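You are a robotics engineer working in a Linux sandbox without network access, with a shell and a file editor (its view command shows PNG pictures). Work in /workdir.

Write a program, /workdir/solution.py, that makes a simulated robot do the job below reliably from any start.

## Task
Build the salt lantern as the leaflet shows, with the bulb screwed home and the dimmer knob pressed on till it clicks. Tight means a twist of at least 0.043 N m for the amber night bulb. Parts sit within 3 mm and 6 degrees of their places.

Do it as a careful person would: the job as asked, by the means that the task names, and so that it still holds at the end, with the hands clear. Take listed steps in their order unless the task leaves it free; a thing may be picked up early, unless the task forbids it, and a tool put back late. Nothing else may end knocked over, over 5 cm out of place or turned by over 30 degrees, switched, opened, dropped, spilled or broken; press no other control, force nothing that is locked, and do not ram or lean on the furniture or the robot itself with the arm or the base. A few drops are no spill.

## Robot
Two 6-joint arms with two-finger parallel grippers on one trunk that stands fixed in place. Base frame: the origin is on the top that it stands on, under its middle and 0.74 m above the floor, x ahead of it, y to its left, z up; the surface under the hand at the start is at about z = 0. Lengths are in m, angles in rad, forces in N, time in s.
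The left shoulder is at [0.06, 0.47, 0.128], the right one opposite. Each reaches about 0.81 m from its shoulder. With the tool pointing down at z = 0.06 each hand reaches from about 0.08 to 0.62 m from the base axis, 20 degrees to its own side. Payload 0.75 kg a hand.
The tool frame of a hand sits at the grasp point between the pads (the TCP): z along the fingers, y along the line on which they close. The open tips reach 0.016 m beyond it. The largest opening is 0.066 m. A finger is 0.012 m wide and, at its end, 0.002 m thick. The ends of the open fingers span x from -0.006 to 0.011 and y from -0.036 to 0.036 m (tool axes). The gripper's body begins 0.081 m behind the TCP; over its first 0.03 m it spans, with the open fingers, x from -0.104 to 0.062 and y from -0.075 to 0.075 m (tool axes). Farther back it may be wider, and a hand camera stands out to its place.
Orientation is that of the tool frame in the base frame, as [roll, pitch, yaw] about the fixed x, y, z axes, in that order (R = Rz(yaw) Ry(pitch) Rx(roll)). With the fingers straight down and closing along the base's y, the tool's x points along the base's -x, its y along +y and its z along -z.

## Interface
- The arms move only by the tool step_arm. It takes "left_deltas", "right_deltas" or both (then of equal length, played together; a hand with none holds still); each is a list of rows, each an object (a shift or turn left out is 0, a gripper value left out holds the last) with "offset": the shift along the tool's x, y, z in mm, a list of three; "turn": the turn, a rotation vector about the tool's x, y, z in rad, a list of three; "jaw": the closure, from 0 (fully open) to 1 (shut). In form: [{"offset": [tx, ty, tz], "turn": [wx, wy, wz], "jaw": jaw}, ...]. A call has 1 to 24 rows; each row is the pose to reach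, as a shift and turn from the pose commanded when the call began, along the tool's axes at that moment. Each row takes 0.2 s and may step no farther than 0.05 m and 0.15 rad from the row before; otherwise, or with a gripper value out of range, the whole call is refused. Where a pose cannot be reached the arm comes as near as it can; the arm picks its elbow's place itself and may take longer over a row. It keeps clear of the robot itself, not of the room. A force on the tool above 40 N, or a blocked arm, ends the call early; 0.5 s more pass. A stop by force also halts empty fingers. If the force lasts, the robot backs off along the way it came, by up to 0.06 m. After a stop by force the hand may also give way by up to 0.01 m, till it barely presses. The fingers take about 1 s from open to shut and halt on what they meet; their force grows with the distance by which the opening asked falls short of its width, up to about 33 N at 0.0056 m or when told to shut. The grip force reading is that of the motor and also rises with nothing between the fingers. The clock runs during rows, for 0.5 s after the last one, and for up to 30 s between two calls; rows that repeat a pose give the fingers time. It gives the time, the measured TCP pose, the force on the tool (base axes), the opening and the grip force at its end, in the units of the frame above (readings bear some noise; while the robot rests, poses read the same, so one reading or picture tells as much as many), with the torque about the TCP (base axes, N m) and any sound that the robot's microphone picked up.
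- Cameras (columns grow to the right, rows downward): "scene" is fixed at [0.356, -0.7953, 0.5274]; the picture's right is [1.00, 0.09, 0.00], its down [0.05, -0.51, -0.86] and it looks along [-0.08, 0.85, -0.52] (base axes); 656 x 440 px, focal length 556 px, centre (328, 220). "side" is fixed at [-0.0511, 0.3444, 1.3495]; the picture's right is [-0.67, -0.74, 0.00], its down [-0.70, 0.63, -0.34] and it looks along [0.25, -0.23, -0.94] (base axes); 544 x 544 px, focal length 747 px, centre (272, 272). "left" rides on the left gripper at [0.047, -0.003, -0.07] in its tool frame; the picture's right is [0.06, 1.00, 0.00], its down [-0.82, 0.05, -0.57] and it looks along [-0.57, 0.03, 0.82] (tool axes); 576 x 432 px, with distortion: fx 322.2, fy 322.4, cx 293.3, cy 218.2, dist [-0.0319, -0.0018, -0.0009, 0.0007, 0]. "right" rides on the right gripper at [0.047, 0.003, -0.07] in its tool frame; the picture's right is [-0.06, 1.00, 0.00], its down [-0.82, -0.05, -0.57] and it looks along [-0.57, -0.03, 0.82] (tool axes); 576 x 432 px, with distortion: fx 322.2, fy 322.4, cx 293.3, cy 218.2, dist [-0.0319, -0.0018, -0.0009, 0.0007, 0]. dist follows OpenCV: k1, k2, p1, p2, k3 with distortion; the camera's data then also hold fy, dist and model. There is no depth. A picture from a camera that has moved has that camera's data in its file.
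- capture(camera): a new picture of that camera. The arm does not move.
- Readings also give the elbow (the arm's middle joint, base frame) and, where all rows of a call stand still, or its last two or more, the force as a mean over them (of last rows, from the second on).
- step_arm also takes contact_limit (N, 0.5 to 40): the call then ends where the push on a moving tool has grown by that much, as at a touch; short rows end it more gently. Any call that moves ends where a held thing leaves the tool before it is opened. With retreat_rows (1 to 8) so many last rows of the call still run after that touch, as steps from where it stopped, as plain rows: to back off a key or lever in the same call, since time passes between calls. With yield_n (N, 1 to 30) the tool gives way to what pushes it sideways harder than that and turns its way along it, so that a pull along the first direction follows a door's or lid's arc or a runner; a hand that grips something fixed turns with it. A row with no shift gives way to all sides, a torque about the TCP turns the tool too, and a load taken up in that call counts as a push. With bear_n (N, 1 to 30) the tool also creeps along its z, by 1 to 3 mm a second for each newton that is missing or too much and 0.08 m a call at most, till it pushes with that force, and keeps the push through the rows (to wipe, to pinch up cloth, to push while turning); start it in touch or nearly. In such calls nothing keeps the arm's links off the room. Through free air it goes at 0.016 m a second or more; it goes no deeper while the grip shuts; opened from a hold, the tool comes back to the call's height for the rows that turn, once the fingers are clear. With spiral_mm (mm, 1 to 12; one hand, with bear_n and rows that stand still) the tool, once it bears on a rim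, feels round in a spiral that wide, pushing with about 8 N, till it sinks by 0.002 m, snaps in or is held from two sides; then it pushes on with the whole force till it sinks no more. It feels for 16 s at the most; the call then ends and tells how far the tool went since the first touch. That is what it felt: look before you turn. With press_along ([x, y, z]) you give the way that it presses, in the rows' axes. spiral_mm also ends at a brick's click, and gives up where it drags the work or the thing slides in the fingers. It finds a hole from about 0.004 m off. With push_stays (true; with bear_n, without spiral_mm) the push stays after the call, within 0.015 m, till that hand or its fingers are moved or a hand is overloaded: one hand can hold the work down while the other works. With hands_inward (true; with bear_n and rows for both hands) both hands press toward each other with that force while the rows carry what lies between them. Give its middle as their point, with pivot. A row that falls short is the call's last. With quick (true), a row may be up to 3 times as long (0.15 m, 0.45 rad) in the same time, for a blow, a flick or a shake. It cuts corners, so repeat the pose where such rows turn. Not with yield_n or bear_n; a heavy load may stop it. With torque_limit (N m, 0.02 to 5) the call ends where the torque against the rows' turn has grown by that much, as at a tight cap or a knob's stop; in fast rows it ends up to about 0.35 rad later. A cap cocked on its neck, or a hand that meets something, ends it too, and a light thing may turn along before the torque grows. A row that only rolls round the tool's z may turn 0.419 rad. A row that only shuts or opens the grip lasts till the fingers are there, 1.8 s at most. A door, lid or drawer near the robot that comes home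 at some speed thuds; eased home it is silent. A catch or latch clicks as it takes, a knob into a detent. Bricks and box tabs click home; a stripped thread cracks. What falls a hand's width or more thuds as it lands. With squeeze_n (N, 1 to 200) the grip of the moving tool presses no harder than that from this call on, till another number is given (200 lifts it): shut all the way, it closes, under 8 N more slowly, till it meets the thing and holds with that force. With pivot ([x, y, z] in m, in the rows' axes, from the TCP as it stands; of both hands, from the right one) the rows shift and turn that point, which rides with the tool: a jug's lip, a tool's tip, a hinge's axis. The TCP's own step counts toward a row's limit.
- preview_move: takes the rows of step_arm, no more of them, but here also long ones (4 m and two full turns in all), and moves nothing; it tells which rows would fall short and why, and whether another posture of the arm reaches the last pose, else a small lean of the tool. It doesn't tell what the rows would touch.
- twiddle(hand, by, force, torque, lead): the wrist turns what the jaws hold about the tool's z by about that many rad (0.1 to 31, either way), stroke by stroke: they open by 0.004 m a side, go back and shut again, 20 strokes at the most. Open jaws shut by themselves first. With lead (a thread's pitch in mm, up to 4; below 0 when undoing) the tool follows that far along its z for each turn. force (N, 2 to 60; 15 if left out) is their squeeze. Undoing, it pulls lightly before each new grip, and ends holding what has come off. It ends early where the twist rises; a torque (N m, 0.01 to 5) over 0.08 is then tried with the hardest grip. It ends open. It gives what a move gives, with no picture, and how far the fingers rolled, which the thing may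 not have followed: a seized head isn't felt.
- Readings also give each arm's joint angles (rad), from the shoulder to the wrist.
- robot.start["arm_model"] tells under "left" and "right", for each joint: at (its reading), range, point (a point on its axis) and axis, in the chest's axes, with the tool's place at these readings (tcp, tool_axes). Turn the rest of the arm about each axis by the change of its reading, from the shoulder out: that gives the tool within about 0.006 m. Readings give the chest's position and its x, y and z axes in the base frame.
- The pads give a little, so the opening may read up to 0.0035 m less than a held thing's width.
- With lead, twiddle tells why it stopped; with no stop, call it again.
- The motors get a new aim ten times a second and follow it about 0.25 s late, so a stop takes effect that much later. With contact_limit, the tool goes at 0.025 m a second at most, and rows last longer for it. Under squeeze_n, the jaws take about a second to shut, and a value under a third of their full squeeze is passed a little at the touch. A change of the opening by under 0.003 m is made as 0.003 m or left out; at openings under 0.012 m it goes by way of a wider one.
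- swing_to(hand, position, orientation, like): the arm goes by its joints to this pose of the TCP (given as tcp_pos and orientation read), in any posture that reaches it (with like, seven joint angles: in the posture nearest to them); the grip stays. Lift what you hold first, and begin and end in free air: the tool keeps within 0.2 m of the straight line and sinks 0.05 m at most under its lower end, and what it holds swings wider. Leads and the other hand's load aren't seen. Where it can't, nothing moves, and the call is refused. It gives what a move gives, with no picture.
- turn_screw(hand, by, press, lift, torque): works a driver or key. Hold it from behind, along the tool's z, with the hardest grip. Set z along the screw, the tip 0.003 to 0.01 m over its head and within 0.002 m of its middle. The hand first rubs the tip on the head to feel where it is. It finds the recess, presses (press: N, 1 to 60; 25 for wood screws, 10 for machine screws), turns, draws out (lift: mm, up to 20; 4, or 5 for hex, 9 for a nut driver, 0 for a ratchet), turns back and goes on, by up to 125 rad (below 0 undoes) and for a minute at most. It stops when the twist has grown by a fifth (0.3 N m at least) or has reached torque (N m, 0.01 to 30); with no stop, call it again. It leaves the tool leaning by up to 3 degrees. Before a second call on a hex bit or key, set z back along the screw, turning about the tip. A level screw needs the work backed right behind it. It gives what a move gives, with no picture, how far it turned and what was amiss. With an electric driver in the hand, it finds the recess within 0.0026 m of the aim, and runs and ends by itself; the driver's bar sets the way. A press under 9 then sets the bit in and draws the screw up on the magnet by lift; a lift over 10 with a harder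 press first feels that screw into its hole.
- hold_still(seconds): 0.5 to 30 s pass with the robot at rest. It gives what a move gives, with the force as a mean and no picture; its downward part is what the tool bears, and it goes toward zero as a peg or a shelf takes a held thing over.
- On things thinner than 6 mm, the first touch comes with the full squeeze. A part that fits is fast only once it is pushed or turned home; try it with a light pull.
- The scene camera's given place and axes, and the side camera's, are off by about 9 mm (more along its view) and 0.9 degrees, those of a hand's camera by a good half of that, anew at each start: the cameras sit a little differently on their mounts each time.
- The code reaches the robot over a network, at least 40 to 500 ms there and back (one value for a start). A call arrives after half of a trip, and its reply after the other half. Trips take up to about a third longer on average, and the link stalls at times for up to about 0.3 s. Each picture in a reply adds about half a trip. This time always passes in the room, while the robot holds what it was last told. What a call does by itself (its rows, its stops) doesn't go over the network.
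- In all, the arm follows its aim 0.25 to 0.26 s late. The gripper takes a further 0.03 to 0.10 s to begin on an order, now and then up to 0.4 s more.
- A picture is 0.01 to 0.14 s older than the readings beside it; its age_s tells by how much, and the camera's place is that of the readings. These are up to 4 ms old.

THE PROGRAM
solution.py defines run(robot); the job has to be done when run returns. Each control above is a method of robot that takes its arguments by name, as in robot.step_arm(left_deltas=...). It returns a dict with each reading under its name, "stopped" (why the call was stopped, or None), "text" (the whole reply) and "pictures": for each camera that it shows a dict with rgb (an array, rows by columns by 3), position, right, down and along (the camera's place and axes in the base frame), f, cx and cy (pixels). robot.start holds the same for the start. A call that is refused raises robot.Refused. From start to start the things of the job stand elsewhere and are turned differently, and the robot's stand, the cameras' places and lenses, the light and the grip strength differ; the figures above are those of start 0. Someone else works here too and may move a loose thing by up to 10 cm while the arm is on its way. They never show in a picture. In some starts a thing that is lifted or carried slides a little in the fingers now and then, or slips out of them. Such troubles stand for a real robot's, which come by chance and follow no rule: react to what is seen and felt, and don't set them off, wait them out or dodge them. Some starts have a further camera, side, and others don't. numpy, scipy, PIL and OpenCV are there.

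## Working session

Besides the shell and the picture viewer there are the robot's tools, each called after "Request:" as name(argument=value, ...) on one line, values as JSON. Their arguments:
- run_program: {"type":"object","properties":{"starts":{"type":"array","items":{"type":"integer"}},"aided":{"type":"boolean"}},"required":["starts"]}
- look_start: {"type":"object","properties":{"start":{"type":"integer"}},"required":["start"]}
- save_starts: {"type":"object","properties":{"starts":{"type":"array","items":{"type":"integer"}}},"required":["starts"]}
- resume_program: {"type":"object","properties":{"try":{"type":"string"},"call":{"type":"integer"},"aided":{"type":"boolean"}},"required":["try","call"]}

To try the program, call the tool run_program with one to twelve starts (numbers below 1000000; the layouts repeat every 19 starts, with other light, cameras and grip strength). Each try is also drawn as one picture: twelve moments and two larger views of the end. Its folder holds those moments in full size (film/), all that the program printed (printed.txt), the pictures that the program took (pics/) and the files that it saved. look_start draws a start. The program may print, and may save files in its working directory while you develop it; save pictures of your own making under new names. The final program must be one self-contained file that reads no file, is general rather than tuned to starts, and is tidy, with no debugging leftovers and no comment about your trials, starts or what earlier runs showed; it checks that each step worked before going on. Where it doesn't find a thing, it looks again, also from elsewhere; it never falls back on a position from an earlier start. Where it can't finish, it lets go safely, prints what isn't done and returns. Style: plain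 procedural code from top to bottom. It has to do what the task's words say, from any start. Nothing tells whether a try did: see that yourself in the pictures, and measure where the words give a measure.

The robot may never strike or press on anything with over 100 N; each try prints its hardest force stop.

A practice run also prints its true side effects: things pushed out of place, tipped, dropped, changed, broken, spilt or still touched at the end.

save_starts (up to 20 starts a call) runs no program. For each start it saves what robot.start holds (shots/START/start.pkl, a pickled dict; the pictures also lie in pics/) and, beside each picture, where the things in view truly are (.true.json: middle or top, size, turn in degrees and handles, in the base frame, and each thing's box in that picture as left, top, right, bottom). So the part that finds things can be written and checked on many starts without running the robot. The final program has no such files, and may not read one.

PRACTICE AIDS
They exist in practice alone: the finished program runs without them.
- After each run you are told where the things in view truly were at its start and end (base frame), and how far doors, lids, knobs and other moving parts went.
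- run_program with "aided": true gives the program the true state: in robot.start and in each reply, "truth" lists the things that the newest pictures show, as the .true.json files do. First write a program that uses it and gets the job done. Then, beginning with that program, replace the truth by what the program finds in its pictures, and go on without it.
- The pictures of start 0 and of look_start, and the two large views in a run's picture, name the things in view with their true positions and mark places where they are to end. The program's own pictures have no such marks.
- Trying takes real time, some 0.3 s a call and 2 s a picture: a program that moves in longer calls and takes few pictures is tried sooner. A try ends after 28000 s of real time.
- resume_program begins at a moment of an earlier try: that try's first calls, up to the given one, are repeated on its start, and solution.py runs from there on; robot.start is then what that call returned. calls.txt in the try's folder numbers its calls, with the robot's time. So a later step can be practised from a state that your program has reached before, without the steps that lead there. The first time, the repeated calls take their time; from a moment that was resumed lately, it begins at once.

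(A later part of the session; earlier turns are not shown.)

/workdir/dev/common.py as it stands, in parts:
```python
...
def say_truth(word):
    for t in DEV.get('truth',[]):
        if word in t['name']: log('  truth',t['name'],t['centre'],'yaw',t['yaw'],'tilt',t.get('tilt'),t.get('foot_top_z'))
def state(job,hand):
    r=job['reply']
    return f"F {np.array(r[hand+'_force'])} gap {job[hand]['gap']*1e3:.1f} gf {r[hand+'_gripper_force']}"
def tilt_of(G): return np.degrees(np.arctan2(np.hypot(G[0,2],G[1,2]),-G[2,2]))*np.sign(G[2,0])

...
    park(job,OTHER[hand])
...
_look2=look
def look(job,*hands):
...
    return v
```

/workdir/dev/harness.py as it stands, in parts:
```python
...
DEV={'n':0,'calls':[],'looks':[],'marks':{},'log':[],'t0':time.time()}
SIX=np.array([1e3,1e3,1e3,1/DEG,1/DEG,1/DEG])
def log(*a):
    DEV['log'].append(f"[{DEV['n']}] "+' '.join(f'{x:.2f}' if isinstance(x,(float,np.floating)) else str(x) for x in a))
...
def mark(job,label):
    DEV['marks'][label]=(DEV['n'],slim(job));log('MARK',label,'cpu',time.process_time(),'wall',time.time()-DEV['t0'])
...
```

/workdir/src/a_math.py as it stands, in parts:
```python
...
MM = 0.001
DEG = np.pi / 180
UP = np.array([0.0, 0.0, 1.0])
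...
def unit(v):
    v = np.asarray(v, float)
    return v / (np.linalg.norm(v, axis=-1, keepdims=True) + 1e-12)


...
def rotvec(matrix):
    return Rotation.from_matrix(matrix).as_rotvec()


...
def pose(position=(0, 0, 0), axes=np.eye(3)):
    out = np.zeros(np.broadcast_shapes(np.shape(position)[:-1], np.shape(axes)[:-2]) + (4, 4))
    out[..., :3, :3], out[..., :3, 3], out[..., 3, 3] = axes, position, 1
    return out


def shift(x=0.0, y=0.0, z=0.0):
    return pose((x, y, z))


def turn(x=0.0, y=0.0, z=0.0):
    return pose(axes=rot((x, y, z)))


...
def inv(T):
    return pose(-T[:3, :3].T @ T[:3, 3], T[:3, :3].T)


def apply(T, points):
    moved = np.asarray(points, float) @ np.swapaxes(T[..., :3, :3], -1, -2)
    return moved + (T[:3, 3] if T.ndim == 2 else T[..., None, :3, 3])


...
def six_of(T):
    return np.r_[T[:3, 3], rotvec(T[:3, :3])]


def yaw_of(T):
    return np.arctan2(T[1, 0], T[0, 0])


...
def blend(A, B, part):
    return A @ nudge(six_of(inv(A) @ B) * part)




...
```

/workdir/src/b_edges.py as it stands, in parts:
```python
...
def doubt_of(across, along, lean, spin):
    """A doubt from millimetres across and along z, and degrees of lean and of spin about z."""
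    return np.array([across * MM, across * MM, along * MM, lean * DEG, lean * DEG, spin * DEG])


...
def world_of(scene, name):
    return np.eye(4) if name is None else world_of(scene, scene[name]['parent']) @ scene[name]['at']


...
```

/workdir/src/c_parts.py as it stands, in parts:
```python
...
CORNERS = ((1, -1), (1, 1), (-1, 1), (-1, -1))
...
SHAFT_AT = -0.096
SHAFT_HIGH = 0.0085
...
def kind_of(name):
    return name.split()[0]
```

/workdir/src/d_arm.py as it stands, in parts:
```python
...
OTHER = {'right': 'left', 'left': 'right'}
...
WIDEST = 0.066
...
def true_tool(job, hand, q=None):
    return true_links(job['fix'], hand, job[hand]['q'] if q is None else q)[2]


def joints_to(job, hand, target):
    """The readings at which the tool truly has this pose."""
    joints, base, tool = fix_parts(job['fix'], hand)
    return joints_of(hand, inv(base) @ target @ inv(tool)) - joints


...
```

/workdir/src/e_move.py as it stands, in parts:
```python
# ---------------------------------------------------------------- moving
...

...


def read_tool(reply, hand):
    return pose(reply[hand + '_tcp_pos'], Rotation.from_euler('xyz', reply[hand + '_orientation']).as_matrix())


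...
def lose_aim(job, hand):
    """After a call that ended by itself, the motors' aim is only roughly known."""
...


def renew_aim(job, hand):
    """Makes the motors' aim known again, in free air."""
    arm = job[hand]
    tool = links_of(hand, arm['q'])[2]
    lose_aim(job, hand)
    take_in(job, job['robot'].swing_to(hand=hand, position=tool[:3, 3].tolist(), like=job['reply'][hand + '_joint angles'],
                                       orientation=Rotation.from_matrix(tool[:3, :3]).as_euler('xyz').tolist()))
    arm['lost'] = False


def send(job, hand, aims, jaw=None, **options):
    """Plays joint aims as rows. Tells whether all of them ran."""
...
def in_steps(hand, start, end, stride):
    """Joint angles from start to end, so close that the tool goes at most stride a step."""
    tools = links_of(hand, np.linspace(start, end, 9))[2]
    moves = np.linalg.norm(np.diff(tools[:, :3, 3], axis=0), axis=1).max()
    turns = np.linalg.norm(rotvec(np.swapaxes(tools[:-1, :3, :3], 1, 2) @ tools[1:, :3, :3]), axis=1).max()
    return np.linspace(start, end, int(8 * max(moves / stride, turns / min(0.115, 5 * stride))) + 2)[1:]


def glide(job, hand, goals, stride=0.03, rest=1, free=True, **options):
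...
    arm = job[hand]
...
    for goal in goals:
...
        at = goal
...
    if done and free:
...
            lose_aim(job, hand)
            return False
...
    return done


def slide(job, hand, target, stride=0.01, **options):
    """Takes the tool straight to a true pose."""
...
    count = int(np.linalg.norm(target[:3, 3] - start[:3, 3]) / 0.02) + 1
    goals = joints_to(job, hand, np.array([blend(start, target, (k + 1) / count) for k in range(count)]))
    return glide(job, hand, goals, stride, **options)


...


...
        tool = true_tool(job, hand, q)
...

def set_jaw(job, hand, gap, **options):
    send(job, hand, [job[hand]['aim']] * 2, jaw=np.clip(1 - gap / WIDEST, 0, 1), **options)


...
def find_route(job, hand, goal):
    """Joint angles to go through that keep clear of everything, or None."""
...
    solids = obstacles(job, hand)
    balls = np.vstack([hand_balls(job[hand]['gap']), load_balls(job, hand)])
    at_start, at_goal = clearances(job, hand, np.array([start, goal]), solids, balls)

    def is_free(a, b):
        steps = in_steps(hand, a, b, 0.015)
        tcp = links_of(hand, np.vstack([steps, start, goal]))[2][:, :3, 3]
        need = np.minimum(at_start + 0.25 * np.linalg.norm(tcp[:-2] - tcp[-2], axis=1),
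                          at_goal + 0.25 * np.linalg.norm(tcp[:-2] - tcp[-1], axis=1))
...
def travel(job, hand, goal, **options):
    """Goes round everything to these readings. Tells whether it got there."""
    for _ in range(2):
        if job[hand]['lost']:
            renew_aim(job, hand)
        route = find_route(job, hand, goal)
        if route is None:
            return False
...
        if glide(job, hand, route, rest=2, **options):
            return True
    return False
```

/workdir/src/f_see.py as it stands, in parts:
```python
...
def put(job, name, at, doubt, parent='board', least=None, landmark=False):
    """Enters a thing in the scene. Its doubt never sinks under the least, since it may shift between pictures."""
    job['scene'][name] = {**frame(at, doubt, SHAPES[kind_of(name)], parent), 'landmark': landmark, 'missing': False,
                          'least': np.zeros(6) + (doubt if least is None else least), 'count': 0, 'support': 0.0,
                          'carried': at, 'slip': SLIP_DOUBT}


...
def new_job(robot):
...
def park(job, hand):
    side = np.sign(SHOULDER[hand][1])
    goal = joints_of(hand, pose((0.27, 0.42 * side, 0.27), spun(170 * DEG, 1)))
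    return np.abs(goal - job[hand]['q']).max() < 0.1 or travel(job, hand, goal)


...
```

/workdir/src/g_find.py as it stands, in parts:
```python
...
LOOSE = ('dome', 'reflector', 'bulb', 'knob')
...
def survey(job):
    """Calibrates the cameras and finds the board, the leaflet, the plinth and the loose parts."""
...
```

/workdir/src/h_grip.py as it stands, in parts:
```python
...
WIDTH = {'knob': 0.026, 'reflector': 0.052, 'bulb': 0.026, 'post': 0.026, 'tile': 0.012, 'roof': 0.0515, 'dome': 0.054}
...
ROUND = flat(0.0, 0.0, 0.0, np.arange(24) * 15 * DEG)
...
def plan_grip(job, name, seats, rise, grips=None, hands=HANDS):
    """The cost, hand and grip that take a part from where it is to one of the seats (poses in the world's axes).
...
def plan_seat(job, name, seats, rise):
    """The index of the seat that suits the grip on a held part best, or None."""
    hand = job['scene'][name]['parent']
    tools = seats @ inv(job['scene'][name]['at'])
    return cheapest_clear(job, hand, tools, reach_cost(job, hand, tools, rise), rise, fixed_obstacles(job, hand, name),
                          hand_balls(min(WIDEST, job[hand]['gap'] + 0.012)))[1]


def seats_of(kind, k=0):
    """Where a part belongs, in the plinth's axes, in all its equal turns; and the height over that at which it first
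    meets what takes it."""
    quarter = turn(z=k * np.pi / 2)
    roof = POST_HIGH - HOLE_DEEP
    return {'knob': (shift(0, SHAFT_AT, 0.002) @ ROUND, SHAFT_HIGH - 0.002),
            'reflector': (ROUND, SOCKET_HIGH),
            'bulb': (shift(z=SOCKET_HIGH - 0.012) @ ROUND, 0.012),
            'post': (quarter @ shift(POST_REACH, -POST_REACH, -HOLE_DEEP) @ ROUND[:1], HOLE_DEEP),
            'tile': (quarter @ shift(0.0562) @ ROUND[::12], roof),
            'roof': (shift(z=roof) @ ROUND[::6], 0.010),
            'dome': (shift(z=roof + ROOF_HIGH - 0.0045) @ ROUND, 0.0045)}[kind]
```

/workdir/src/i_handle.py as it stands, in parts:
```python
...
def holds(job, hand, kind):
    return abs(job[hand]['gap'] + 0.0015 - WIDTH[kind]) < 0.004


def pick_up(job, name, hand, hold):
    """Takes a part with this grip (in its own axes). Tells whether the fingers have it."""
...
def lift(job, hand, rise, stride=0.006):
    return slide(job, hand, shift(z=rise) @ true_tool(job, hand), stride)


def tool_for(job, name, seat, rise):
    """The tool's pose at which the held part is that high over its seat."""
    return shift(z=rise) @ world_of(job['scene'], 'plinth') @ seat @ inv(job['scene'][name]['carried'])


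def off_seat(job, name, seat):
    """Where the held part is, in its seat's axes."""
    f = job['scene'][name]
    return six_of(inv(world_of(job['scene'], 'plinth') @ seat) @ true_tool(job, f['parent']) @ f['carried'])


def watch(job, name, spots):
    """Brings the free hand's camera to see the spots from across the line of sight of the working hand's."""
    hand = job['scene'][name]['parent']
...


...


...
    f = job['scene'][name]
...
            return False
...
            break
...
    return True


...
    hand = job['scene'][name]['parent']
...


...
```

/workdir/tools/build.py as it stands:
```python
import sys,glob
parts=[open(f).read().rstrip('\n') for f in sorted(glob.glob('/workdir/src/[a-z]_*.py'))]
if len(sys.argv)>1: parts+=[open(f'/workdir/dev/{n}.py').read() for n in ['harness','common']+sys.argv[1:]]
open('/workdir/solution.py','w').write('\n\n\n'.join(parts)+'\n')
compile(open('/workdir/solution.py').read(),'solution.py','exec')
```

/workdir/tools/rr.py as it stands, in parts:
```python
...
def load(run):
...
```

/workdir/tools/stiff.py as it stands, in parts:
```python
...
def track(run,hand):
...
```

```bash
cd /workdir
python3 - <<'E'
s=open('src/e_move.py').read()
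a=s.index('# Friction makes');b=s.index('def read_tool')
s=s[:a]+'''# Friction makes each joint rest short of its aim. An arm keeps its 'aim' (what the motors were told) and the 'lags'
# that it has met lately: reading less aim, in one row after going back and in one after going forth.

USUAL_LAGS = np.array([[3.5, 24.0, 14.0, 2.0, 3.0, 2.5], [-3.5, 4.0, -1.0, -2.0, -3.0, -2.5]]) * 1e-3
STIFFNESS = np.array([100.0, 330.0, 250.0, 40.0, 80.0, 40.0])


'''+s[b:]
s=s.replace("    arm = job[hand]\n    arm.update(goal=arm['q'], aim=arm['q'], lag=np.zeros(6), way=np.zeros(6), lost=True)\n","    job[hand].update(aim=job[hand]['q'], lags=USUAL_LAGS.copy(), lost=True)\n")
a=s.index('def glide(');b=s.index('def set_jaw')
s=s[:a]+'''def glide(job, hand, goals, stride=0.03, rest=1, free=True, **options):
    """Goes through these readings, making up for the joints' friction. In free air it learns the lags at the end."""
    arm = job[hand]
    at, aims, way, lag = arm['q'], [arm['aim']], np.zeros(6), arm['q'] - arm['aim']
    for goal in goals:
        moves = np.abs(goal - at) > 0.8e-3
        way = np.where(moves, np.sign(goal - at), way)
        lag = np.where(moves, np.where(way > 0, arm['lags'][1], arm['lags'][0]), lag)
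        steps = in_steps(hand, at, goal, stride) - lag
        aims += list(in_steps(hand, aims[-1], steps[0], 0.045)) + list(steps[1:])
        at = goal
    last = aims.pop()
    if np.abs(last - aims[-1]).max() > 0.02:
        aims += [last + part * (aims[-1] - last) for part in (0.4, 0.12)]
    done = send(job, hand, aims[1:] + [last] * (1 + rest), **options)
    if done and free:
        if np.abs(arm['q'] - arm['aim']).max() > 0.08:
            lose_aim(job, hand)
            return False
        arm['lags'] += 0.75 * (arm['q'] - arm['aim'] - arm['lags']) * np.array([way < 0, way > 0])
    return done


def slide(job, hand, target, stride=0.01, **options):
    """Takes the tool straight to a true pose."""
    start = true_tool(job, hand)
    count = int(np.linalg.norm(target[:3, 3] - start[:3, 3]) / 0.02) + 1
    goals = joints_to(job, hand, np.array([blend(start, target, (k + 1) / count) for k in range(count)]))
    return glide(job, hand, goals, stride, **options)


def slopes_of(measure, q):
    return np.column_stack([(measure(q + 1e-5 * step) - measure(q)) / 1e-5 for step in np.eye(6)])


def steer(job, hand, target, tip, within=0.3 * MM, tries=5):
    """Swings the hand about its wrist, whose joints move finest, till the tip (a point in the tool's axes) is over
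    where the target would put it, and the heading is the target's."""
    def error(q):
        tool = true_tool(job, hand, q)
        return np.r_[(apply(tool, tip) - apply(target, tip))[:2], 0.05 * rotvec(tool[:3, :3] @ target[:3, :3].T)[2]]

    for _ in range(tries):
        q = job[hand]['q']
        if np.linalg.norm(error(q)) < within:
            break
        slopes = slopes_of(error, q) * (0, 0, 0, 1, 1, 1)
        step = slopes.T @ np.linalg.solve(slopes @ slopes.T + 1e-4 * np.eye(3), error(q))
        glide(job, hand, [q - np.clip(step, -0.03, 0.03)])


def bear_down(job, hand, force, tip, rows=5):
    """Adds this much push, straight down at the tip, to what the arm exerts. It keeps the arm from pushing aside."""
    arm = job[hand]
    give = -force * slopes_of(lambda q: apply(true_tool(job, hand, q), tip), arm['q'])[2] / STIFFNESS
    return send(job, hand, [arm['aim'] + give * min(1, (k + 1) / rows) for k in range(rows + 2)])


'''+s[b:]
s=s.replace("    start = job[hand]['goal']\n","    start = job[hand]['q']\n")
s=s.replace("        if route is None:\n            return False\n","        if route is None:\n            return False\n        job[hand]['lags'] = (job[hand]['lags'] + USUAL_LAGS) / 2\n")
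open('src/e_move.py','w').write(s)
s=open('src/h_grip.py').read()
s=s.replace("(shift(y=SHAFT_AT) @ ROUND, SHAFT_HIGH)","(shift(0, SHAFT_AT, 0.002) @ ROUND, SHAFT_HIGH - 0.002)")
open('src/h_grip.py','w').write(s)
s=open('src/i_handle.py').read()
s=s.replace("true_tool(job, hand, job[hand]['goal'])","true_tool(job, hand)")
s+='''

def rim_of(kind):
    """Points, in a part's axes, where it first meets what takes it."""
    half = {'tile': (0.008, 0.046), 'roof': (0.074, 0.074), 'reflector': (0.027, 0.027), 'dome': (0.027, 0.027)}.get(kind, (0.015, 0.015))
    return np.array([(a * half[0], b * half[1], z) for a, b in CORNERS for z in (0.0, 0.008)])


def hover(job, name, seat, rise, aside=(0.0, 0.0)):
    """Brings the held part's foot over its seat, looking from two sides. Tells whether the part is still held."""
    f = job['scene'][name]
    hand = f['parent']
    for attempt in range(5):
        look(job, hand, OTHER[hand])
        if f['missing'] or not holds(job, hand, kind_of(name)):
            return False
        aim = seat @ shift(*aside)
        off = off_seat(job, name, aim) - (0, 0, rise, 0, 0, 0)
        if np.hypot(*off[:2]) > 0.003 or abs(off[2]) > 0.0022 or np.hypot(*off[3:5]) > 1.5 * DEG:
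            if off[2] < 0.006:
                slide(job, hand, tool_for(job, name, aim, rise + 0.010), 0.005)
            slide(job, hand, tool_for(job, name, aim, rise), 0.003)
        elif np.hypot(*off[:2]) < (0.35 + 0.05 * attempt) * MM:
            break
        steer(job, hand, tool_for(job, name, aim, rise), f['carried'][:3, 3])
    return True


def lower(job, name, seat, height, stride=0.0015):
    """Lowers the held part straight to this height over its seat. Gives the height that it reaches."""
    hand = job['scene'][name]['parent']
    slide(job, hand, shift(z=height - off_seat(job, name, seat)[2]) @ true_tool(job, hand), stride, free=False, rest=2)
    return off_seat(job, name, seat)[2]


def let_go(job, name, seat):
    """Opens the fingers and draws the hand back along them."""
    kind, hand = kind_of(name), job['scene'][name]['parent']
    at = inv(world_of(job['scene'], 'plinth')) @ true_tool(job, hand) @ job['scene'][name]['carried']
    spin = turn(z=yaw_of(inv(seat) @ at) * (kind in LOOSE))
    set_jaw(job, hand, min(WIDEST, WIDTH[kind] + 0.014))
    put(job, name, seat @ spin, doubt_of(1, 2, 1, 0 if kind in LOOSE else 1), 'plinth', doubt_of(0.4, 0.4, 0.3, 0.3))
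    tool = true_tool(job, hand)
    slide(job, hand, pose(0.03 * unit(UP - tool[:3, 2])) @ tool, 0.006)
'''
open('src/i_handle.py','w').write(s)
s=open('dev/common.py').read()
s=s.replace("""T=true_tool(job,hand);G=true_tool(job,hand,job[hand]['goal'])""","").replace("off goal {(T[:3,3]-G[:3,3])*1e3} ","").replace("r=job['reply'];","r=job['reply']")
s+='''
def fetch(job,name,kind,k=0,watch_=True):
    sc=job['scene'];seats,entry=seats_of(kind,k);P=world_of(sc,'plinth')
    cost,hand,G=plan_grip(job,name,P@seats,entry+.012);log('plan',name,cost,hand,tilt_of(G) if hand else 0)
    if hand is None: return None
    park(job,OTHER[hand])
    ok=pick_up(job,name,hand,G);log('pick',ok,state(job,hand))
    if not ok: return None
    lift(job,hand,.03);look(job,hand);log('held',six_of(G@sc[name]['at'])*SIX,state(job,hand))
    seat=seats[plan_seat(job,name,world_of(sc,'plinth')@seats,entry+.012)]
    log('travel',travel(job,hand,joints_to(job,hand,tool_for(job,name,seat,entry+.018))))
    log('watch',watch(job,name,apply(world_of(sc,'plinth')@seat@shift(z=entry+.001),rim_of(kind))))
    job['seat']=seat;job['G']=G
    return seat,entry,hand
def trial(job,name,seat,entry,aside=(0,0),deep=.005):
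    hand=job['scene'][name]['parent'];n=DEV['n']
    ok=hover(job,name,seat,entry+.003,aside);o=off_seat(job,name,seat)*SIX
    h=lower(job,name,seat,entry-deep);log('TRIAL',name,ok,'calls',DEV['n']-n,'hover',o,'down',off_seat(job,name,seat)*SIX,'entry',entry*1e3,state(job,hand))
    return h<entry-deep/2
_look2=look
def look(job,*hands):
    v=_look2(job,*hands)
    if not DEV.get('verbose') and job['located']: DEV['log'].pop()
    return v
'''
open('dev/common.py','w').write(s)
E
cat > dev/e4.py <<'E'
def do_knob(job):
    seat,entry,hand=fetch(job,'knob','knob');trial(job,'knob',seat,entry)
    lower(job,'knob',seat,-.002);log('low',off_seat(job,'knob',seat)*SIX,state(job,hand))
    let_go(job,'knob',seat);set_jaw(job,hand,0.0,squeeze_n=200);look(job,hand,OTHER[hand]);say_truth('knob')
    tip=np.array([.0025,0,.016]);T=true_tool(job,hand);top=apply(world_of(job['scene'],'knob'),(0,0,.016));log('knob',six_of(job['scene']['knob']['at'])*SIX)
    tgt=pose(top-apply(T,tip))@T
    slide(job,hand,shift(z=.004)@tgt,.004);steer(job,hand,tgt,tip);slide(job,hand,shift(z=-.002)@tgt,.0015,free=False)
    for k in range(5):
        bear_down(job,hand,6,tip);log('press',(apply(true_tool(job,hand),tip)-top)*1e3,state(job,hand))
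        if 'snap' in job['reply']['text'] or job['reply']['right_force' if hand=='right' else 'left_force'][2]>30: break
    lift(job,hand,.03);look(job,hand,OTHER[hand]);say_truth('knob');log('knob',six_of(job['scene']['knob']['at'])*SIX)
def do_simple(job,name,kind,k=0,word=None):
    r=fetch(job,name,kind,k)
    if not r: return False
    seat,entry,hand=r;mark(job,name+' near')
    for a in range(5):
        if trial(job,name,seat,entry): break
        lift(job,hand,.012)
    for z in list(np.arange(entry-.015,0.004,-.02))+[-.003]:
        lower(job,name,seat,z,.003);log('low',z*1e3,off_seat(job,name,seat)*SIX,state(job,hand))
    look(job,hand,OTHER[hand]);log('seen',off_seat(job,name,seat)*SIX)
    let_go(job,name,seat);look(job,hand,OTHER[hand]);log('placed',six_of(inv(seat)@job['scene'][name]['at'])*SIX,job['scene'][name]['support'])
    if word: say_truth(word)
    return True
def experiment(robot):
    job=new_job(robot);sc=job['scene']
    log('survey',survey(job));mark(job,'surveyed')
    do_knob(job);mark(job,'knob')
    do_simple(job,'reflector','reflector',0,'reflector');mark(job,'reflector')
    for k in range(4):
        do_simple(job,f'post {k}','post',k);mark(job,f'post {k}')
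    say_truth('post')
E
python3 tools/build.py e4
```

```text
(no output)
```

Request:
run_program(starts=[0,1], aided=true)

```text
start 0: the program ran to its end; ended at 1012 s after 821 calls; force stops 0; side effects: none; picture: runs/012_start0/film.png
truly, at the start (base frame, m): lantern plinth middle [0.332, 0.027, 0.034], turned -90.0 degrees; brass reflector middle [0.2, -0.252, 0.011], turned 133.0 degrees; grooved post middle [0.364, -0.124, 0.069], turned -90.0 degrees; grooved post middle [0.363, -0.194, 0.069], turned -90.0 degrees; grooved post middle [0.434, -0.124, 0.069], turned -90.0 degrees; grooved post middle [0.433, -0.194, 0.069], turned -90.0 degrees; salt tile middle [0.276, 0.202, 0.056], turned -90.0 degrees; salt tile middle [0.326, 0.202, 0.056], turned -90.0 degrees; salt tile middle [0.376, 0.201, 0.056], turned -90.0 degrees; salt tile middle [0.426, 0.201, 0.056], turned -90.0 degrees; lantern roof middle [0.332, 0.362, 0.026], turned -90.0 degrees; salt dome middle [0.24, -0.346, 0.027], turned 77.0 degrees; amber night bulb middle [0.383, -0.273, 0.019], turned 68.0 degrees; brass dimmer knob middle [0.458, -0.324, 0.014], turned 37.0 degrees; project board middle [0.35, 0.026, 0.011], turned -90.0 degrees; lantern leaflet middle [0.614, 0.08, 0.133], turned -92.0 degrees
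truly, at the end (base frame, m): lantern plinth middle [0.331, 0.027, 0.034], turned -90.0 degrees; brass reflector middle [0.35, 0.027, 0.042], turned 29.0 degrees; grooved post middle [0.454, 0.146, 0.035], turned -45.0 degrees; grooved post middle [0.295, 0.081, 0.085], turned 91.0 degrees; grooved post middle [0.394, 0.03, 0.049], turned 5.0 degrees; grooved post middle [0.295, -0.027, 0.085], turned -179.0 degrees; salt tile middle [0.276, 0.202, 0.056], turned -90.0 degrees; salt tile middle [0.326, 0.202, 0.056], turned -90.0 degrees; salt tile middle [0.376, 0.201, 0.056], turned -90.0 degrees; salt tile middle [0.426, 0.201, 0.056], turned -90.0 degrees; lantern roof middle [0.332, 0.362, 0.026], turned -90.0 degrees; salt dome middle [0.24, -0.346, 0.027], turned 77.0 degrees; amber night bulb middle [0.37, -0.265, 0.019], turned 151.0 degrees; brass dimmer knob middle [0.253, 0.027, 0.045], turned 74.0 degrees; project board middle [0.35, 0.027, 0.011], turned -90.0 degrees; lantern leaflet middle [0.614, 0.08, 0.133], turned -92.0 degrees

start 1: the program ran to its end; ended at 852 s after 598 calls; force stops 0; side effects: none; picture: runs/012_start1/film.png
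truly, at the start (base frame, m): lantern plinth middle [0.304, 0.042, 0.034], turned 12.0 degrees; brass reflector middle [0.218, -0.157, 0.012], turned -29.0 degrees; grooved post middle [0.371, -0.1, 0.069], turned -90.0 degrees; grooved post middle [0.371, -0.17, 0.069], turned -90.0 degrees; grooved post middle [0.441, -0.1, 0.069], turned -90.0 degrees; grooved post middle [0.441, -0.17, 0.069], turned -90.0 degrees; salt tile middle [0.281, 0.225, 0.056], turned -90.0 degrees; salt tile middle [0.331, 0.225, 0.056], turned -90.0 degrees; salt tile middle [0.381, 0.225, 0.056], turned -90.0 degrees; salt tile middle [0.431, 0.225, 0.056], turned -90.0 degrees; lantern roof middle [0.336, 0.385, 0.026], turned -90.0 degrees; salt dome middle [0.237, -0.296, 0.027], turned -46.0 degrees; amber night bulb middle [0.434, -0.283, 0.019], turned 44.0 degrees; brass dimmer knob middle [0.488, -0.254, 0.014], turned -160.0 degrees; project board middle [0.356, 0.05, 0.011], turned -90.0 degrees; lantern leaflet middle [0.618, 0.028, 0.133], turned -90.0 degrees
truly, at the end (base frame, m): lantern plinth middle [0.304, 0.041, 0.034], turned 12.0 degrees; brass reflector middle [0.218, -0.157, 0.012], turned -29.0 degrees; grooved post middle [0.237, 0.1, 0.085], turned 102.0 degrees; grooved post middle [0.199, 0.002, 0.017], turned 11.0 degrees; grooved post middle [0.342, 0.123, 0.085], turned 12.0 degrees; grooved post middle [0.299, 0.002, 0.049], turned -84.0 degrees; salt tile middle [0.281, 0.225, 0.056], turned -90.0 degrees; salt tile middle [0.331, 0.225, 0.056], turned -90.0 degrees; salt tile middle [0.381, 0.225, 0.056], turned -90.0 degrees; salt tile middle [0.431, 0.225, 0.056], turned -90.0 degrees; lantern roof middle [0.336, 0.385, 0.026], turned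 -90.0 degrees; salt dome middle [0.237, -0.296, 0.027], turned -46.0 degrees; amber night bulb middle [0.426, -0.271, 0.019], turned 126.0 degrees; brass dimmer knob middle [0.32, -0.035, 0.044], turned -148.0 degrees; project board middle [0.356, 0.05, 0.011], turned -90.0 degrees; lantern leaflet middle [0.618, 0.028, 0.133], turned -90.0 degrees
```

```bash
cd /workdir; for d in $(ls -d runs/* | tail -2); do echo $d; cut -c1-220 $d/log.txt; done
```

```text
runs/012_start0
[18] survey True
[18] MARK surveyed cpu 6.35 wall 23.22
[18] plan knob 0.01 right 0.00
[21] look ('right',) False board:0.96/28 reflector:0.58/59
[23] look ('right',) False board:1.00/21
[26] pick True F [0.2 0.8 6.2] gap 24.7 gf 33.7
[28] look ('right',) False board:1.00/19 bulb:0.24/49 knob:0.96/47
[28] held [ 1.2 -0.4  2.3 -0.1  0.3 -0. ] F [ 0.6 -0.3 -2.2] gap 24.7 gf 33.1
[30] travel True
[31] watch True
[66] TRIAL knob True calls 35 hover [ 0.  -0.3  7.7 -0.   0.   0.1] down [ 1.6  0.9  7.   0.5 -0.6  0.1] entry 6.50 F [ 0.6  0.6 11.7] gap 24.7 gf 33.1
[67] low [ 4.2  1.2  4.7  0.9 -1.2 -0.1] F [ 0.8 -0.2  8.6] gap 23.7 gf 32.9
[72]   truth brass dimmer knob [0.26, 0.028, 0.049] yaw 79.00 tilt 34 [0.033, 0.065]
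[72] knob [  0.  -96.    2.    0.    0.  119.9]
[80] press [-0.4  2.6  9.1] F [ 0.7  0.  22. ] gap 0.0 gf 25.9
[81] press [-0.3  2.5  9.1] F [ 0.2  0.2 26.5] gap 0.0 gf 25.7
[82] press [-0.2  2.4  9.1] F [-1.  -0.5 31.5] gap 0.0 gf 25.7
[85]   truth brass dimmer knob [0.253, 0.027, 0.045] yaw 74.00 tilt 0 [0.037, 0.053]
[85] knob [ -0.4 -97.6   2.3  -1.1   2.1 119.9]
[85] MARK knob cpu 11.39 wall 126.83
[85] plan reflector 0.25 right 10.00
[95] pick True F [0.1 1.4 8.4] gap 49.1 gf 33.5
[97] held [ 0.8  0.4  0.1  0.   0.  -0. ] F [ 0.2  1.2 -2.3] gap 49.1 gf 32.5
[99] travel True
[100] watch True
[100] MARK reflector near cpu 12.85 wall 153.28
[132] TRIAL reflector True calls 32 hover [-0.3  0.4 32.2 -0.3  0.4 -0. ] down [-0.1 -1.2 21.4 -0.7  0.4 -0.3] entry 28.00 F [-0.4 -0.4  0.7] gap 49.1 gf 33.0
[133] low 13.00 [-0.1 -1.2 13.1 -0.7  0.4 -0.4] F [0.6 0.3 0.6] gap 49.1 gf 33.3
[134] low -3.00 [-0.5 -1.   1.2 -0.6  0.8 -0.5] F [ 0.6 -0.5  8.9] gap 49.1 gf 32.5
[136] seen [-0.2  0.3  1.  -0.2  0.2 -0.5]
[140] placed [-0.1  0.7  0.7  0.  -0.2 -0.5] 0.88
[140]   truth brass reflector [0.351, 0.026, 0.042] yaw 29.00 tilt 0 [0.036, 0.048]
[140] MARK reflector cpu 15.98 wall 199.12
[140] plan post 0 0.00 right 0.00
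[150] pick True F [0.5 1.1 5.8] gap 25.0 gf 32.7
[152] held [ 0.8 -1.1 -0.2 -0.7  0.4 -0.3] F [ 0.2  0.2 -2.9] gap 25.0 gf 32.9
[154] travel True
[157] watch True
[157] MARK post 0 near cpu 17.99 wall 234.64
[201] TRIAL post 0 True calls 44 hover [-0.1 -0.8 15.7  0.3 -0.2  0.1] down [-3.6 -1.  15.3  0.6  0.2  0.3] entry 16.00 F [-0.6  2.2  9.6] gap 25.0 gf 33.4
[241] TRIAL post 0 True calls 39 hover [ 0.2  0.1 16.9  0.  -0.1  0.1] down [-2.4 -0.  16.7 -0.   0.4  0. ] entry 16.00 F [-0.4  0.4 13. ] gap 25.0 gf 32.5
[280] TRIAL post 0 True calls 38 hover [ 0.   0.1 17.1 -0.4  0.1 -0.1] down [-3.1 -0.5 16.4 -0.2  0.7 -0.3] entry 16.00 F [ 1.2  2.  10.1] gap 25.0 gf 33.3
[321] TRIAL post 0 True calls 40 hover [-2.5 -1.  15.2  0.5 -0.1  0.2] down [-2.4 -1.7  9.5  0.7 -0.1  0.3] entry 16.00 F [0.3 2.3 1. ] gap 25.0 gf 33.1
[322] low -3.00 [-5.  -0.7  2.1  0.9  0.6  0.3] F [-0.4  1.  12.4] gap 25.0 gf 33.2
[324] seen [ 0.  -0.2  3.1  0.5 -1.9  0. ]
[328] placed [-0.3 -0.5  2.9 -0.3 -0.1 -0. ] 0.93
[328] MARK post 0 cpu 25.95 wall 504.64
[328] plan post 1 0.12 right 10.00
[338] pick True F [1.6 0.5 8.2] gap 25.0 gf 33.1
[340] held [-0.6  0.6  0.3  0.1  0.3  0.1] F [ 1.1  0.6 -2.8] gap 25.0 gf 33.0
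[341] travel True
[343] watch True
[343] MARK post 1 near cpu 27.69 wall 528.85
[380] TRIAL post 1 True calls 37 hover [ 1.8  0.4 18.9  0.6 -0.6 -0.1] down [ 1.8  2.  16.1  1.1 -0.8 -0.2] entry 16.00 F [3.6 3.8 4.1] gap 25.0 gf 33.1
[414] TRIAL post 1 True calls 33 hover [-1.1  1.6 15.1 -0.3 -0.  -0. ] down [-1.   1.8 14.9 -0.1 -0.2 -0.1] entry 16.00 F [3.5 5.  2.8] gap 25.0 gf 32.7
[454] TRIAL post 1 True calls 39 hover [-0.9 -0.8 22.9  0.3 -0.3  0.1] down [ 1.1 -0.9 17.   0.5 -0.7 -0.1] entry 16.00 F [2.2 3.7 2.7] gap 25.0 gf 32.6
[490] TRIAL post 1 True calls 35 hover [ 0.1 -0.4 20.3  0.2  0.   0. ] down [-1.1 -1.4 17.5  0.4 -0.1 -0.1] entry 16.00 F [2.9 3.8 3.3] gap 25.0 gf 33.3
[521] TRIAL post 1 True calls 30 hover [ 1.   0.2 17.2 -0.2 -0.3 -0. ] down [ 0.7 -0.1 17.2  0.2 -0.5  0. ] entry 16.00 F [4.5 5.  5.7] gap 25.0 gf 33.3
[523] low -3.00 [ 1.3  5.1 17.2  2.1 -1.7  0.5] F [ 1.1  2.3 10.3] gap 25.0 gf 33.0
[525] seen [ 2.5  4.4 16.7  2.2 -1.6  0.5]
[529] placed [0. 0. 0. 0. 0. 0.] 0.19
[529] MARK post 1 cpu 38.31 wall 737.45
[529] plan post 2 1.20 right 30.00
[541] pick True F [-1.1  0.8  4.4] gap 25.0 gf 33.2
[543] held [-1.2  0.9  0.7  0.6  0.8 -0.2] F [ 0.4  0.2 -2.3] gap 25.0 gf 32.9
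[546] travel True
[548] watch True
[548] MARK post 2 near cpu 40.17 wall 781.66
[589] TRIAL post 2 True calls 41 hover [-0.2  0.9 32.  -0.7  0.4 -0.1] down [ 1.   0.3 15.2 -0.8  0.1 -0.3] entry 16.00 F [ 1.1  0.7 27. ] gap 25.0 gf 33.0
[626] TRIAL post 2 True calls 36 hover [-0.   0.  17.6  0.1  0.  -0.1] down [ 4.  -1.5 17.3  0.  -1.2 -0.4] entry 16.00 F [ 1.5  2.4 21.6] gap 25.0 gf 33.4
[663] TRIAL post 2 True calls 36 hover [ 0.1 -0.5 18.2  0.1 -0.1 -0.2] down [ 5.7 -2.2 17.6  0.3 -1.7 -0.9] entry 16.00 F [ 3.5  2.7 21. ] gap 25.0 gf 32.7
[700] TRIAL post 2 True calls 36 hover [ 0.9 -0.5 17.9  0.3  0.5 -0.3] down [ 6.3 -2.  17.4  0.8 -1.3 -1.1] entry 16.00 F [ 2.   2.6 21.6] gap 25.0 gf 32.9
[704] TRIAL post 2 False calls 3 hover [ 4.3 -2.4 24.   0.9 -0.8 -0.8] down [11.  -2.5 16.6  1.7 -2.4 -1.6] entry 16.00 F [ 3.7  3.5 21.1] gap 25.0 gf 32.8
[706] low -3.00 [21.8 -4.8 14.3  2.3 -5.2 -3.3] F [ 6.9  6.5 24.9] gap 25.2 gf 33.4
[708] seen [20.8 -5.5 14.2  2.2 -5.3 -3. ]
[712] placed [0. 0. 0. 0. 0. 0.] 0.16
[712] MARK post 2 cpu 48.63 wall 1082.94
[712] plan post 3 0.44 right 20.00
[722] pick True F [ 2.6  3.  -0.7] gap 25.0 gf 33.2
[724] held [ 0.2  2.5 -0.6  0.8 -0.2 -0.3] F [ 1.1 -0.3 -2.5] gap 25.0 gf 32.4
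[726] travel True
[728] watch True
[728] MARK post 3 near cpu 50.71 wall 1115.96
[772] TRIAL post 3 True calls 44 hover [-0.5 -1.1 15.5 -0.1  0.1  0.2] down [-0.5 -1.1 15.5 -0.1  0.1  0.2] entry 16.00 F [-0.6 -2.2  5.8] gap 25.0 gf 33.2
[814] TRIAL post 3 True calls 41 hover [-0.2  0.9 20.9 -0.1  0.  -0. ] down [-0.9  0.9 12.2 -0.3  0.1 -0.1] entry 16.00 F [ 3.4  4.5 -1.7] gap 25.0 gf 33.0
[815] low -3.00 [-0.8 -2.4  1.4 -0.9  0.5 -0. ] F [-0.7 -0.2  7.9] gap 25.0 gf 33.2
[817] seen [-1.5  1.   2.3  0.4  0.5 -0.1]
[821] placed [ 0.  -0.1  2.   0.2  0.4  0.8] 0.81
[821] MARK post 3 cpu 55.49 wall 1233.86
[821]   truth grooved post [0.454, 0.146, 0.035] yaw -45.00 tilt 109 [0.003, 0.068]
[821]   truth grooved post [0.295, 0.081, 0.085] yaw 91.00 tilt 0 [0.022, 0.148]
[821]   truth grooved post [0.394, 0.03, 0.049] yaw 5.00 tilt 90 [0.036, 0.062]
[821]   truth grooved post [0.295, -0.027, 0.085] yaw -179.00 tilt 0 [0.022, 0.148]
[821] END cpu 55.49
runs/012_start1
[15] survey True
[15] MARK surveyed cpu 4.58 wall 17.67
[15] plan knob 0.24 right 0.00
[19] look ('right',) False board:1.00/21 bulb:0.17/40 knob:0.46/74
[21] look ('right',) False board:1.00/24 bulb:0.12/40 knob:0.74/74
[24] pick True F [-0.7 -0.6  4.8] gap 24.8 gf 29.6
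[26] look ('right',) False board:1.00/15 bulb:0.05/39 knob:0.53/47
[26] held [ 0.6  2.1  0.2  1.1 -0.2  0. ] F [ 0.9 -0.2 -2.3] gap 24.8 gf 30.5
[28] travel True
[30] watch True
[71] TRIAL knob True calls 41 hover [ 0.3 -0.3  5.8  0.2 -0.1 -0.3] down [ 0.   0.1  1.8  0.4 -0.1 -0.3] entry 6.50 F [2.8 3.6 2.6] gap 24.4 gf 29.7
[72] low [-0.1 -0.1  0.6  0.5 -0.1 -0.2] F [1.2 0.5 9.1] gap 24.4 gf 29.2
[77]   truth brass dimmer knob [0.32, -0.035, 0.045] yaw -148.00 tilt 0 [0.037, 0.053]
[77] knob [ -0.4 -96.4   2.4  -0.4   0.   -0.2]
[85] press [ 0.1  0.8 -0.6] F [ 0.9  1.9 13.1] gap 0.0 gf 23.4
[86] press [ 0.1  0.1 -0.6] F [ 0.9  1.7 18.2] gap 0.0 gf 23.4
[87] SAYS step_arm None heard: snap
[87] press [ 0.1  0.1 -1.6] F [-1.1  0.1 19.1] gap 0.0 gf 23.7
[90]   truth brass dimmer knob [0.32, -0.035, 0.044] yaw -148.00 tilt 0 [0.036, 0.052]
[90] knob [ -0.4 -96.4   1.3  -1.1   0.3  -0.2]
[90] MARK knob cpu 10.78 wall 136.16
[90] plan reflector 0.42 right 10.00
[95] look ('right',) False dome:0.31/13 reflector:0.31/125
[95] pick False F [ 1.2  3.3 -1.6] gap 65.6 gf 0.1
[95] MARK reflector cpu 11.12 wall 143.92
[95] plan post 0 0.27 right 10.00
[103] pick True F [-0.9 -1.1  2.7] gap 25.2 gf 29.9
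[105] held [-0.3  2.7  0.1  1.5 -0.3 -0.3] F [ 0.  -0.4 -2.7] gap 25.2 gf 29.9
[106] travel True
[107] watch True
[107] MARK post 0 near cpu 12.68 wall 168.52
[146] TRIAL post 0 True calls 39 hover [ 1.4  1.  19.8  0.2 -0.4 -0. ] down [ 1.5  1.2 16.5  0.6 -0.7  0.1] entry 16.00 F [2.2 5.1 4.4] gap 25.2 gf 29.5
[190] TRIAL post 0 True calls 43 hover [ 0.6 -0.5 21.8  0.1 -0.2 -0.2] down [ 3.1  1.6 16.7  0.7 -0.7  0.1] entry 16.00 F [3.2 6.8 3.5] gap 25.2 gf 30.4
[231] TRIAL post 0 True calls 40 hover [-0.4  0.9 17.8  0.4  0.2 -0.1] down [-1.1 -1.1 16.7  0.3  0.1 -0.4] entry 16.00 F [2.2 4.  3.2] gap 24.8 gf 29.8
[272] TRIAL post 0 True calls 40 hover [-0.9 -1.2 19.  -0.2 -0.1 -0.1] down [-0.1  0.  16.7  0.3 -0.5 -0. ] entry 16.00 F [2.8 6.2 3.9] gap 24.8 gf 30.1
[314] TRIAL post 0 True calls 41 hover [ 0.6  0.8 22.9  0.2 -0.4  0.2] down [ 0.5  1.6 15.9  0.3 -0.5  0.3] entry 16.00 F [3.1 5.6 2. ] gap 24.8 gf 29.9
[316] low -3.00 [ 4.4  5.5 16.9  1.7 -1.9  0.1] F [ 0.6  3.1 10.7] gap 25.2 gf 30.1
[318] seen [ 3.5  2.1 17.2  1.  -1.   0.1]
[322] placed [0. 0. 0. 0. 0. 0.] 0.24
[322] MARK post 0 cpu 25.34 wall 476.24
[322] plan post 1 1.92 right 40.00
[331] pick True F [-1.6 -3.  -0.2] gap 24.8 gf 30.6
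[333] held [-0.9  0.9  0.3  0.5  0.2  0.1] F [-0.1 -0.4 -2.9] gap 24.8 gf 29.8
[336] travel True
[337] watch True
[337] MARK post 1 near cpu 27.05 wall 504.80
[375] TRIAL post 1 True calls 38 hover [ 0.1  0.2 19.   0.2 -0.2  0.2] down [ 1.5  0.5 18.4  0.3 -1.1  0.2] entry 16.00 F [3.1 4.1 5.2] gap 24.8 gf 30.6
[412] TRIAL post 1 True calls 36 hover [ 0.1 -0.1 20.4 -0.3 -0.1  0.2] down [ 3.  -0.  17.6 -0.3 -0.9 -0.3] entry 16.00 F [3.7 5.1 3.3] gap 24.8 gf 30.0
[455] TRIAL post 1 True calls 42 hover [ 1.  -1.8 22.5 -0.3 -0.6 -0. ] down [ 4.4 -2.9 17.9 -0.1 -1.6 -0.3] entry 16.00 F [ 2.2  0.5 10.4] gap 24.8 gf 30.0
[497] TRIAL post 1 True calls 41 hover [ 1.8 -0.1 20.9 -0.3 -0.5 -0.3] down [ 1.5  1.6  6.2  0.3 -0.2 -0.5] entry 16.00 F [1.  0.9 1.4] gap 24.8 gf 30.2
[498] low -3.00 [ 5.7  1.5  4.6  0.6 -1.1 -0.6] F [ 0.  -0.8 10.8] gap 24.8 gf 30.0
[500] seen [ 1.   0.8  4.3  0.9  0.6 -0.5]
[504] placed [ 0.5  0.3 -4.2 -0.4  0.2 -0.3] 0.72
[504] MARK post 1 cpu 36.82 wall 728.25
[504] plan post 2 0.58 right 20.00
[515] pick True F [1.6 1.6 0.2] gap 24.8 gf 30.2
[517] held [ 0.1  2.8  0.   0.8 -0.1 -0.2] F [-3.6 -5.5 -2.4] gap 24.8 gf 29.8
[519] travel True
[521] watch True
[521] MARK post 2 near cpu 38.27 wall 762.35
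[560] TRIAL post 2 True calls 39 hover [-0.  -0.3 16.2  0.1 -0.   0.1] down [ 0.2 -0.6 11.1  0.1 -0.   0.1] entry 16.00 F [0.7 2.9 2.5] gap 24.8 gf 29.6
[561] low -3.00 [ 0.9 -2.  -1.5 -0.1  0.   0.1] F [1.6 0.4 1.1] gap 24.8 gf 29.8
[563] seen [-0.6  0.7  0.3  0.7  0.4  0.2]
[567] placed [-0.4  0.5 -0.4  0.6  0.6  0.4] 0.87
[567] MARK post 2 cpu 40.87 wall 824.56
[567] plan post 3 0.00 right 0.00
[568] SAYS step_arm stopped in row 15 (left hand): the arm was blocked (upper arm on something outside); the commanded pose is now the measured one the left upper arm leant on something, up to 87 N | hardest press of bas
[569] SAYS swing_to None hardest press of base, trunk or arm so far: 75 N | stops so far: 1
[570] SAYS step_arm None hardest press of base, trunk or arm so far: 75 N | stops so far: 1
[571] SAYS step_arm None hardest press of base, trunk or arm so far: 75 N | stops so far: 1
[572] SAYS step_arm None hardest press of base, trunk or arm so far: 75 N | stops so far: 1
[574] SAYS step_arm None hardest press of base, trunk or arm so far: 75 N | stops so far: 1
[576] SAYS step_arm None hardest press of base, trunk or arm so far: 75 N | stops so far: 1
[577] SAYS step_arm None hardest press of base, trunk or arm so far: 75 N | stops so far: 1
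[578] SAYS step_arm None hardest press of base, trunk or arm so far: 75 N | stops so far: 1
[578] pick True F [0.7 0.9 7.1] gap 24.8 gf 30.0
[579] SAYS step_arm None hardest press of base, trunk or arm so far: 75 N | stops so far: 1
[580] held [-0.9  0.4  1.1  0.2  0.5  0.3] F [-0.3 -0.4 -2.2] gap 24.8 gf 29.6
[581] SAYS step_arm None hardest press of base, trunk or arm so far: 75 N | stops so far: 1
[581] travel True
[582] SAYS step_arm None hardest press of base, trunk or arm so far: 75 N | stops so far: 1
[583] SAYS step_arm None hardest press of base, trunk or arm so far: 75 N | stops so far: 1
[584] SAYS step_arm None hardest press of base, trunk or arm so far: 75 N | stops so far: 1
[584] watch True
[584] MARK post 3 near cpu 42.90 wall 868.20
[586] look ('right', 'left') False board:0.48/152 post0:0.10/233 post1:0.64/58 post2:0.20/82 post3:0.22/230 plinth:0.51/309 knob:0.69/39
[587] SAYS step_arm None hardest press of base, trunk or arm so far: 75 N | stops so far: 1
[587] TRIAL post 3 False calls 3 hover [-11.3  -8.9  42.1   0.    1.4   0.9] down [-6.9 -0.9 14.5  0.6  1.6 -0. ] entry 16.00 F [1.2 1.  1.2] gap 24.8 gf 30.0
[588] SAYS step_arm None hardest press of base, trunk or arm so far: 75 N | stops so far: 1
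[590] look ('right', 'left') False board:0.39/152 post0:0.09/220 post2:0.38/80 post3:0.13/246 plinth:0.59/268
[591] SAYS step_arm None hardest press of base, trunk or arm so far: 75 N | stops so far: 1
[591] TRIAL post 3 False calls 3 hover [-4.7 -0.9 18.2  0.2  1.1  0.3] down [-8.3 -4.5 -0.7 -0.2  0.6  0.9] entry 16.00 F [1.2 5.7 7.8] gap 25.2 gf 29.5
[592] SAYS step_arm None hardest press of base, trunk or arm so far: 75 N | stops so far: 1
[592] low -3.00 [-10.5  -4.6  -2.1  -0.    0.9   0.8] F [0.  4.  7.7] gap 25.2 gf 29.8
[594] look ('right', 'left') False board:0.38/161 post0:0.13/151 post2:0.38/80 post3:0.14/199 plinth:0.54/256 knob:0.12/17
[594] seen [-10.5  -3.5  -1.9  -0.    1.    0.8]
[595] SAYS step_arm None hardest press of base, trunk or arm so far: 75 N | stops so far: 1
[596] SAYS step_arm None hardest press of base, trunk or arm so far: 75 N | stops so far: 1
[598] placed [0. 0. 0. 0. 0. 0.] 0.19
[598] MARK post 3 cpu 44.10 wall 894.09
[598]   truth grooved post [0.237, 0.1, 0.085] yaw 102.00 tilt 0 [0.022, 0.148]
[598]   truth grooved post [0.199, 0.002, 0.017] yaw 11.00 tilt 92 [0.0, 0.033]
[598]   truth grooved post [0.342, 0.123, 0.085] yaw 12.00 tilt 0 [0.022, 0.148]
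[598]   truth grooved post [0.299, 0.002, 0.049] yaw -84.00 tilt 90 [0.036, 0.062]
[598] END cpu 44.10
```

```bash
cd /workdir; cat > /tmp/s.py <<'E'
import sys;sys.path.insert(0,'tools')
from stiff import *
D=load('012_start1')
for n,name,kw,r in D['calls']:
    if n in(521,567,568,569,570): 
        print(n,name,[k for k in kw],r['left_joint angles'],r['left_elbow'],r['left_tcp_pos'])
        if n==568: print(r['text'][-700:]);print(len(kw['left_deltas']))
tr=track('012_start1','left')
for n,q,a,W,tau in tr:
    if n>515: print(n,q,a)
E
python3 /tmp/s.py; ls runs/012_start1/film
```

```text
521 step_arm ['left_deltas'] [1.735, 0.265, 0.0, 2.037, -0.92, 1.326, 1.197] [0.038, 0.336, 0.402] [0.1603, 0.1325, 0.0818]
00_0s.png
01_38s.png
02_79s.png
03_103s.png
04_147s.png
05_209s.png
06_290s.png
07_398s.png
08_546s.png
09_638s.png
10_747s.png
11_852s.pngTraceback (most recent call last):
  File "/tmp/s.py", line 6, in <module>
    print(n,name,[k for k in kw],r['left_joint angles'],r['left_elbow'],r['left_tcp_pos'])
                                 ~^^^^^^^^^^^^^^^^^^^^^
KeyError: 'left_joint angles'
```

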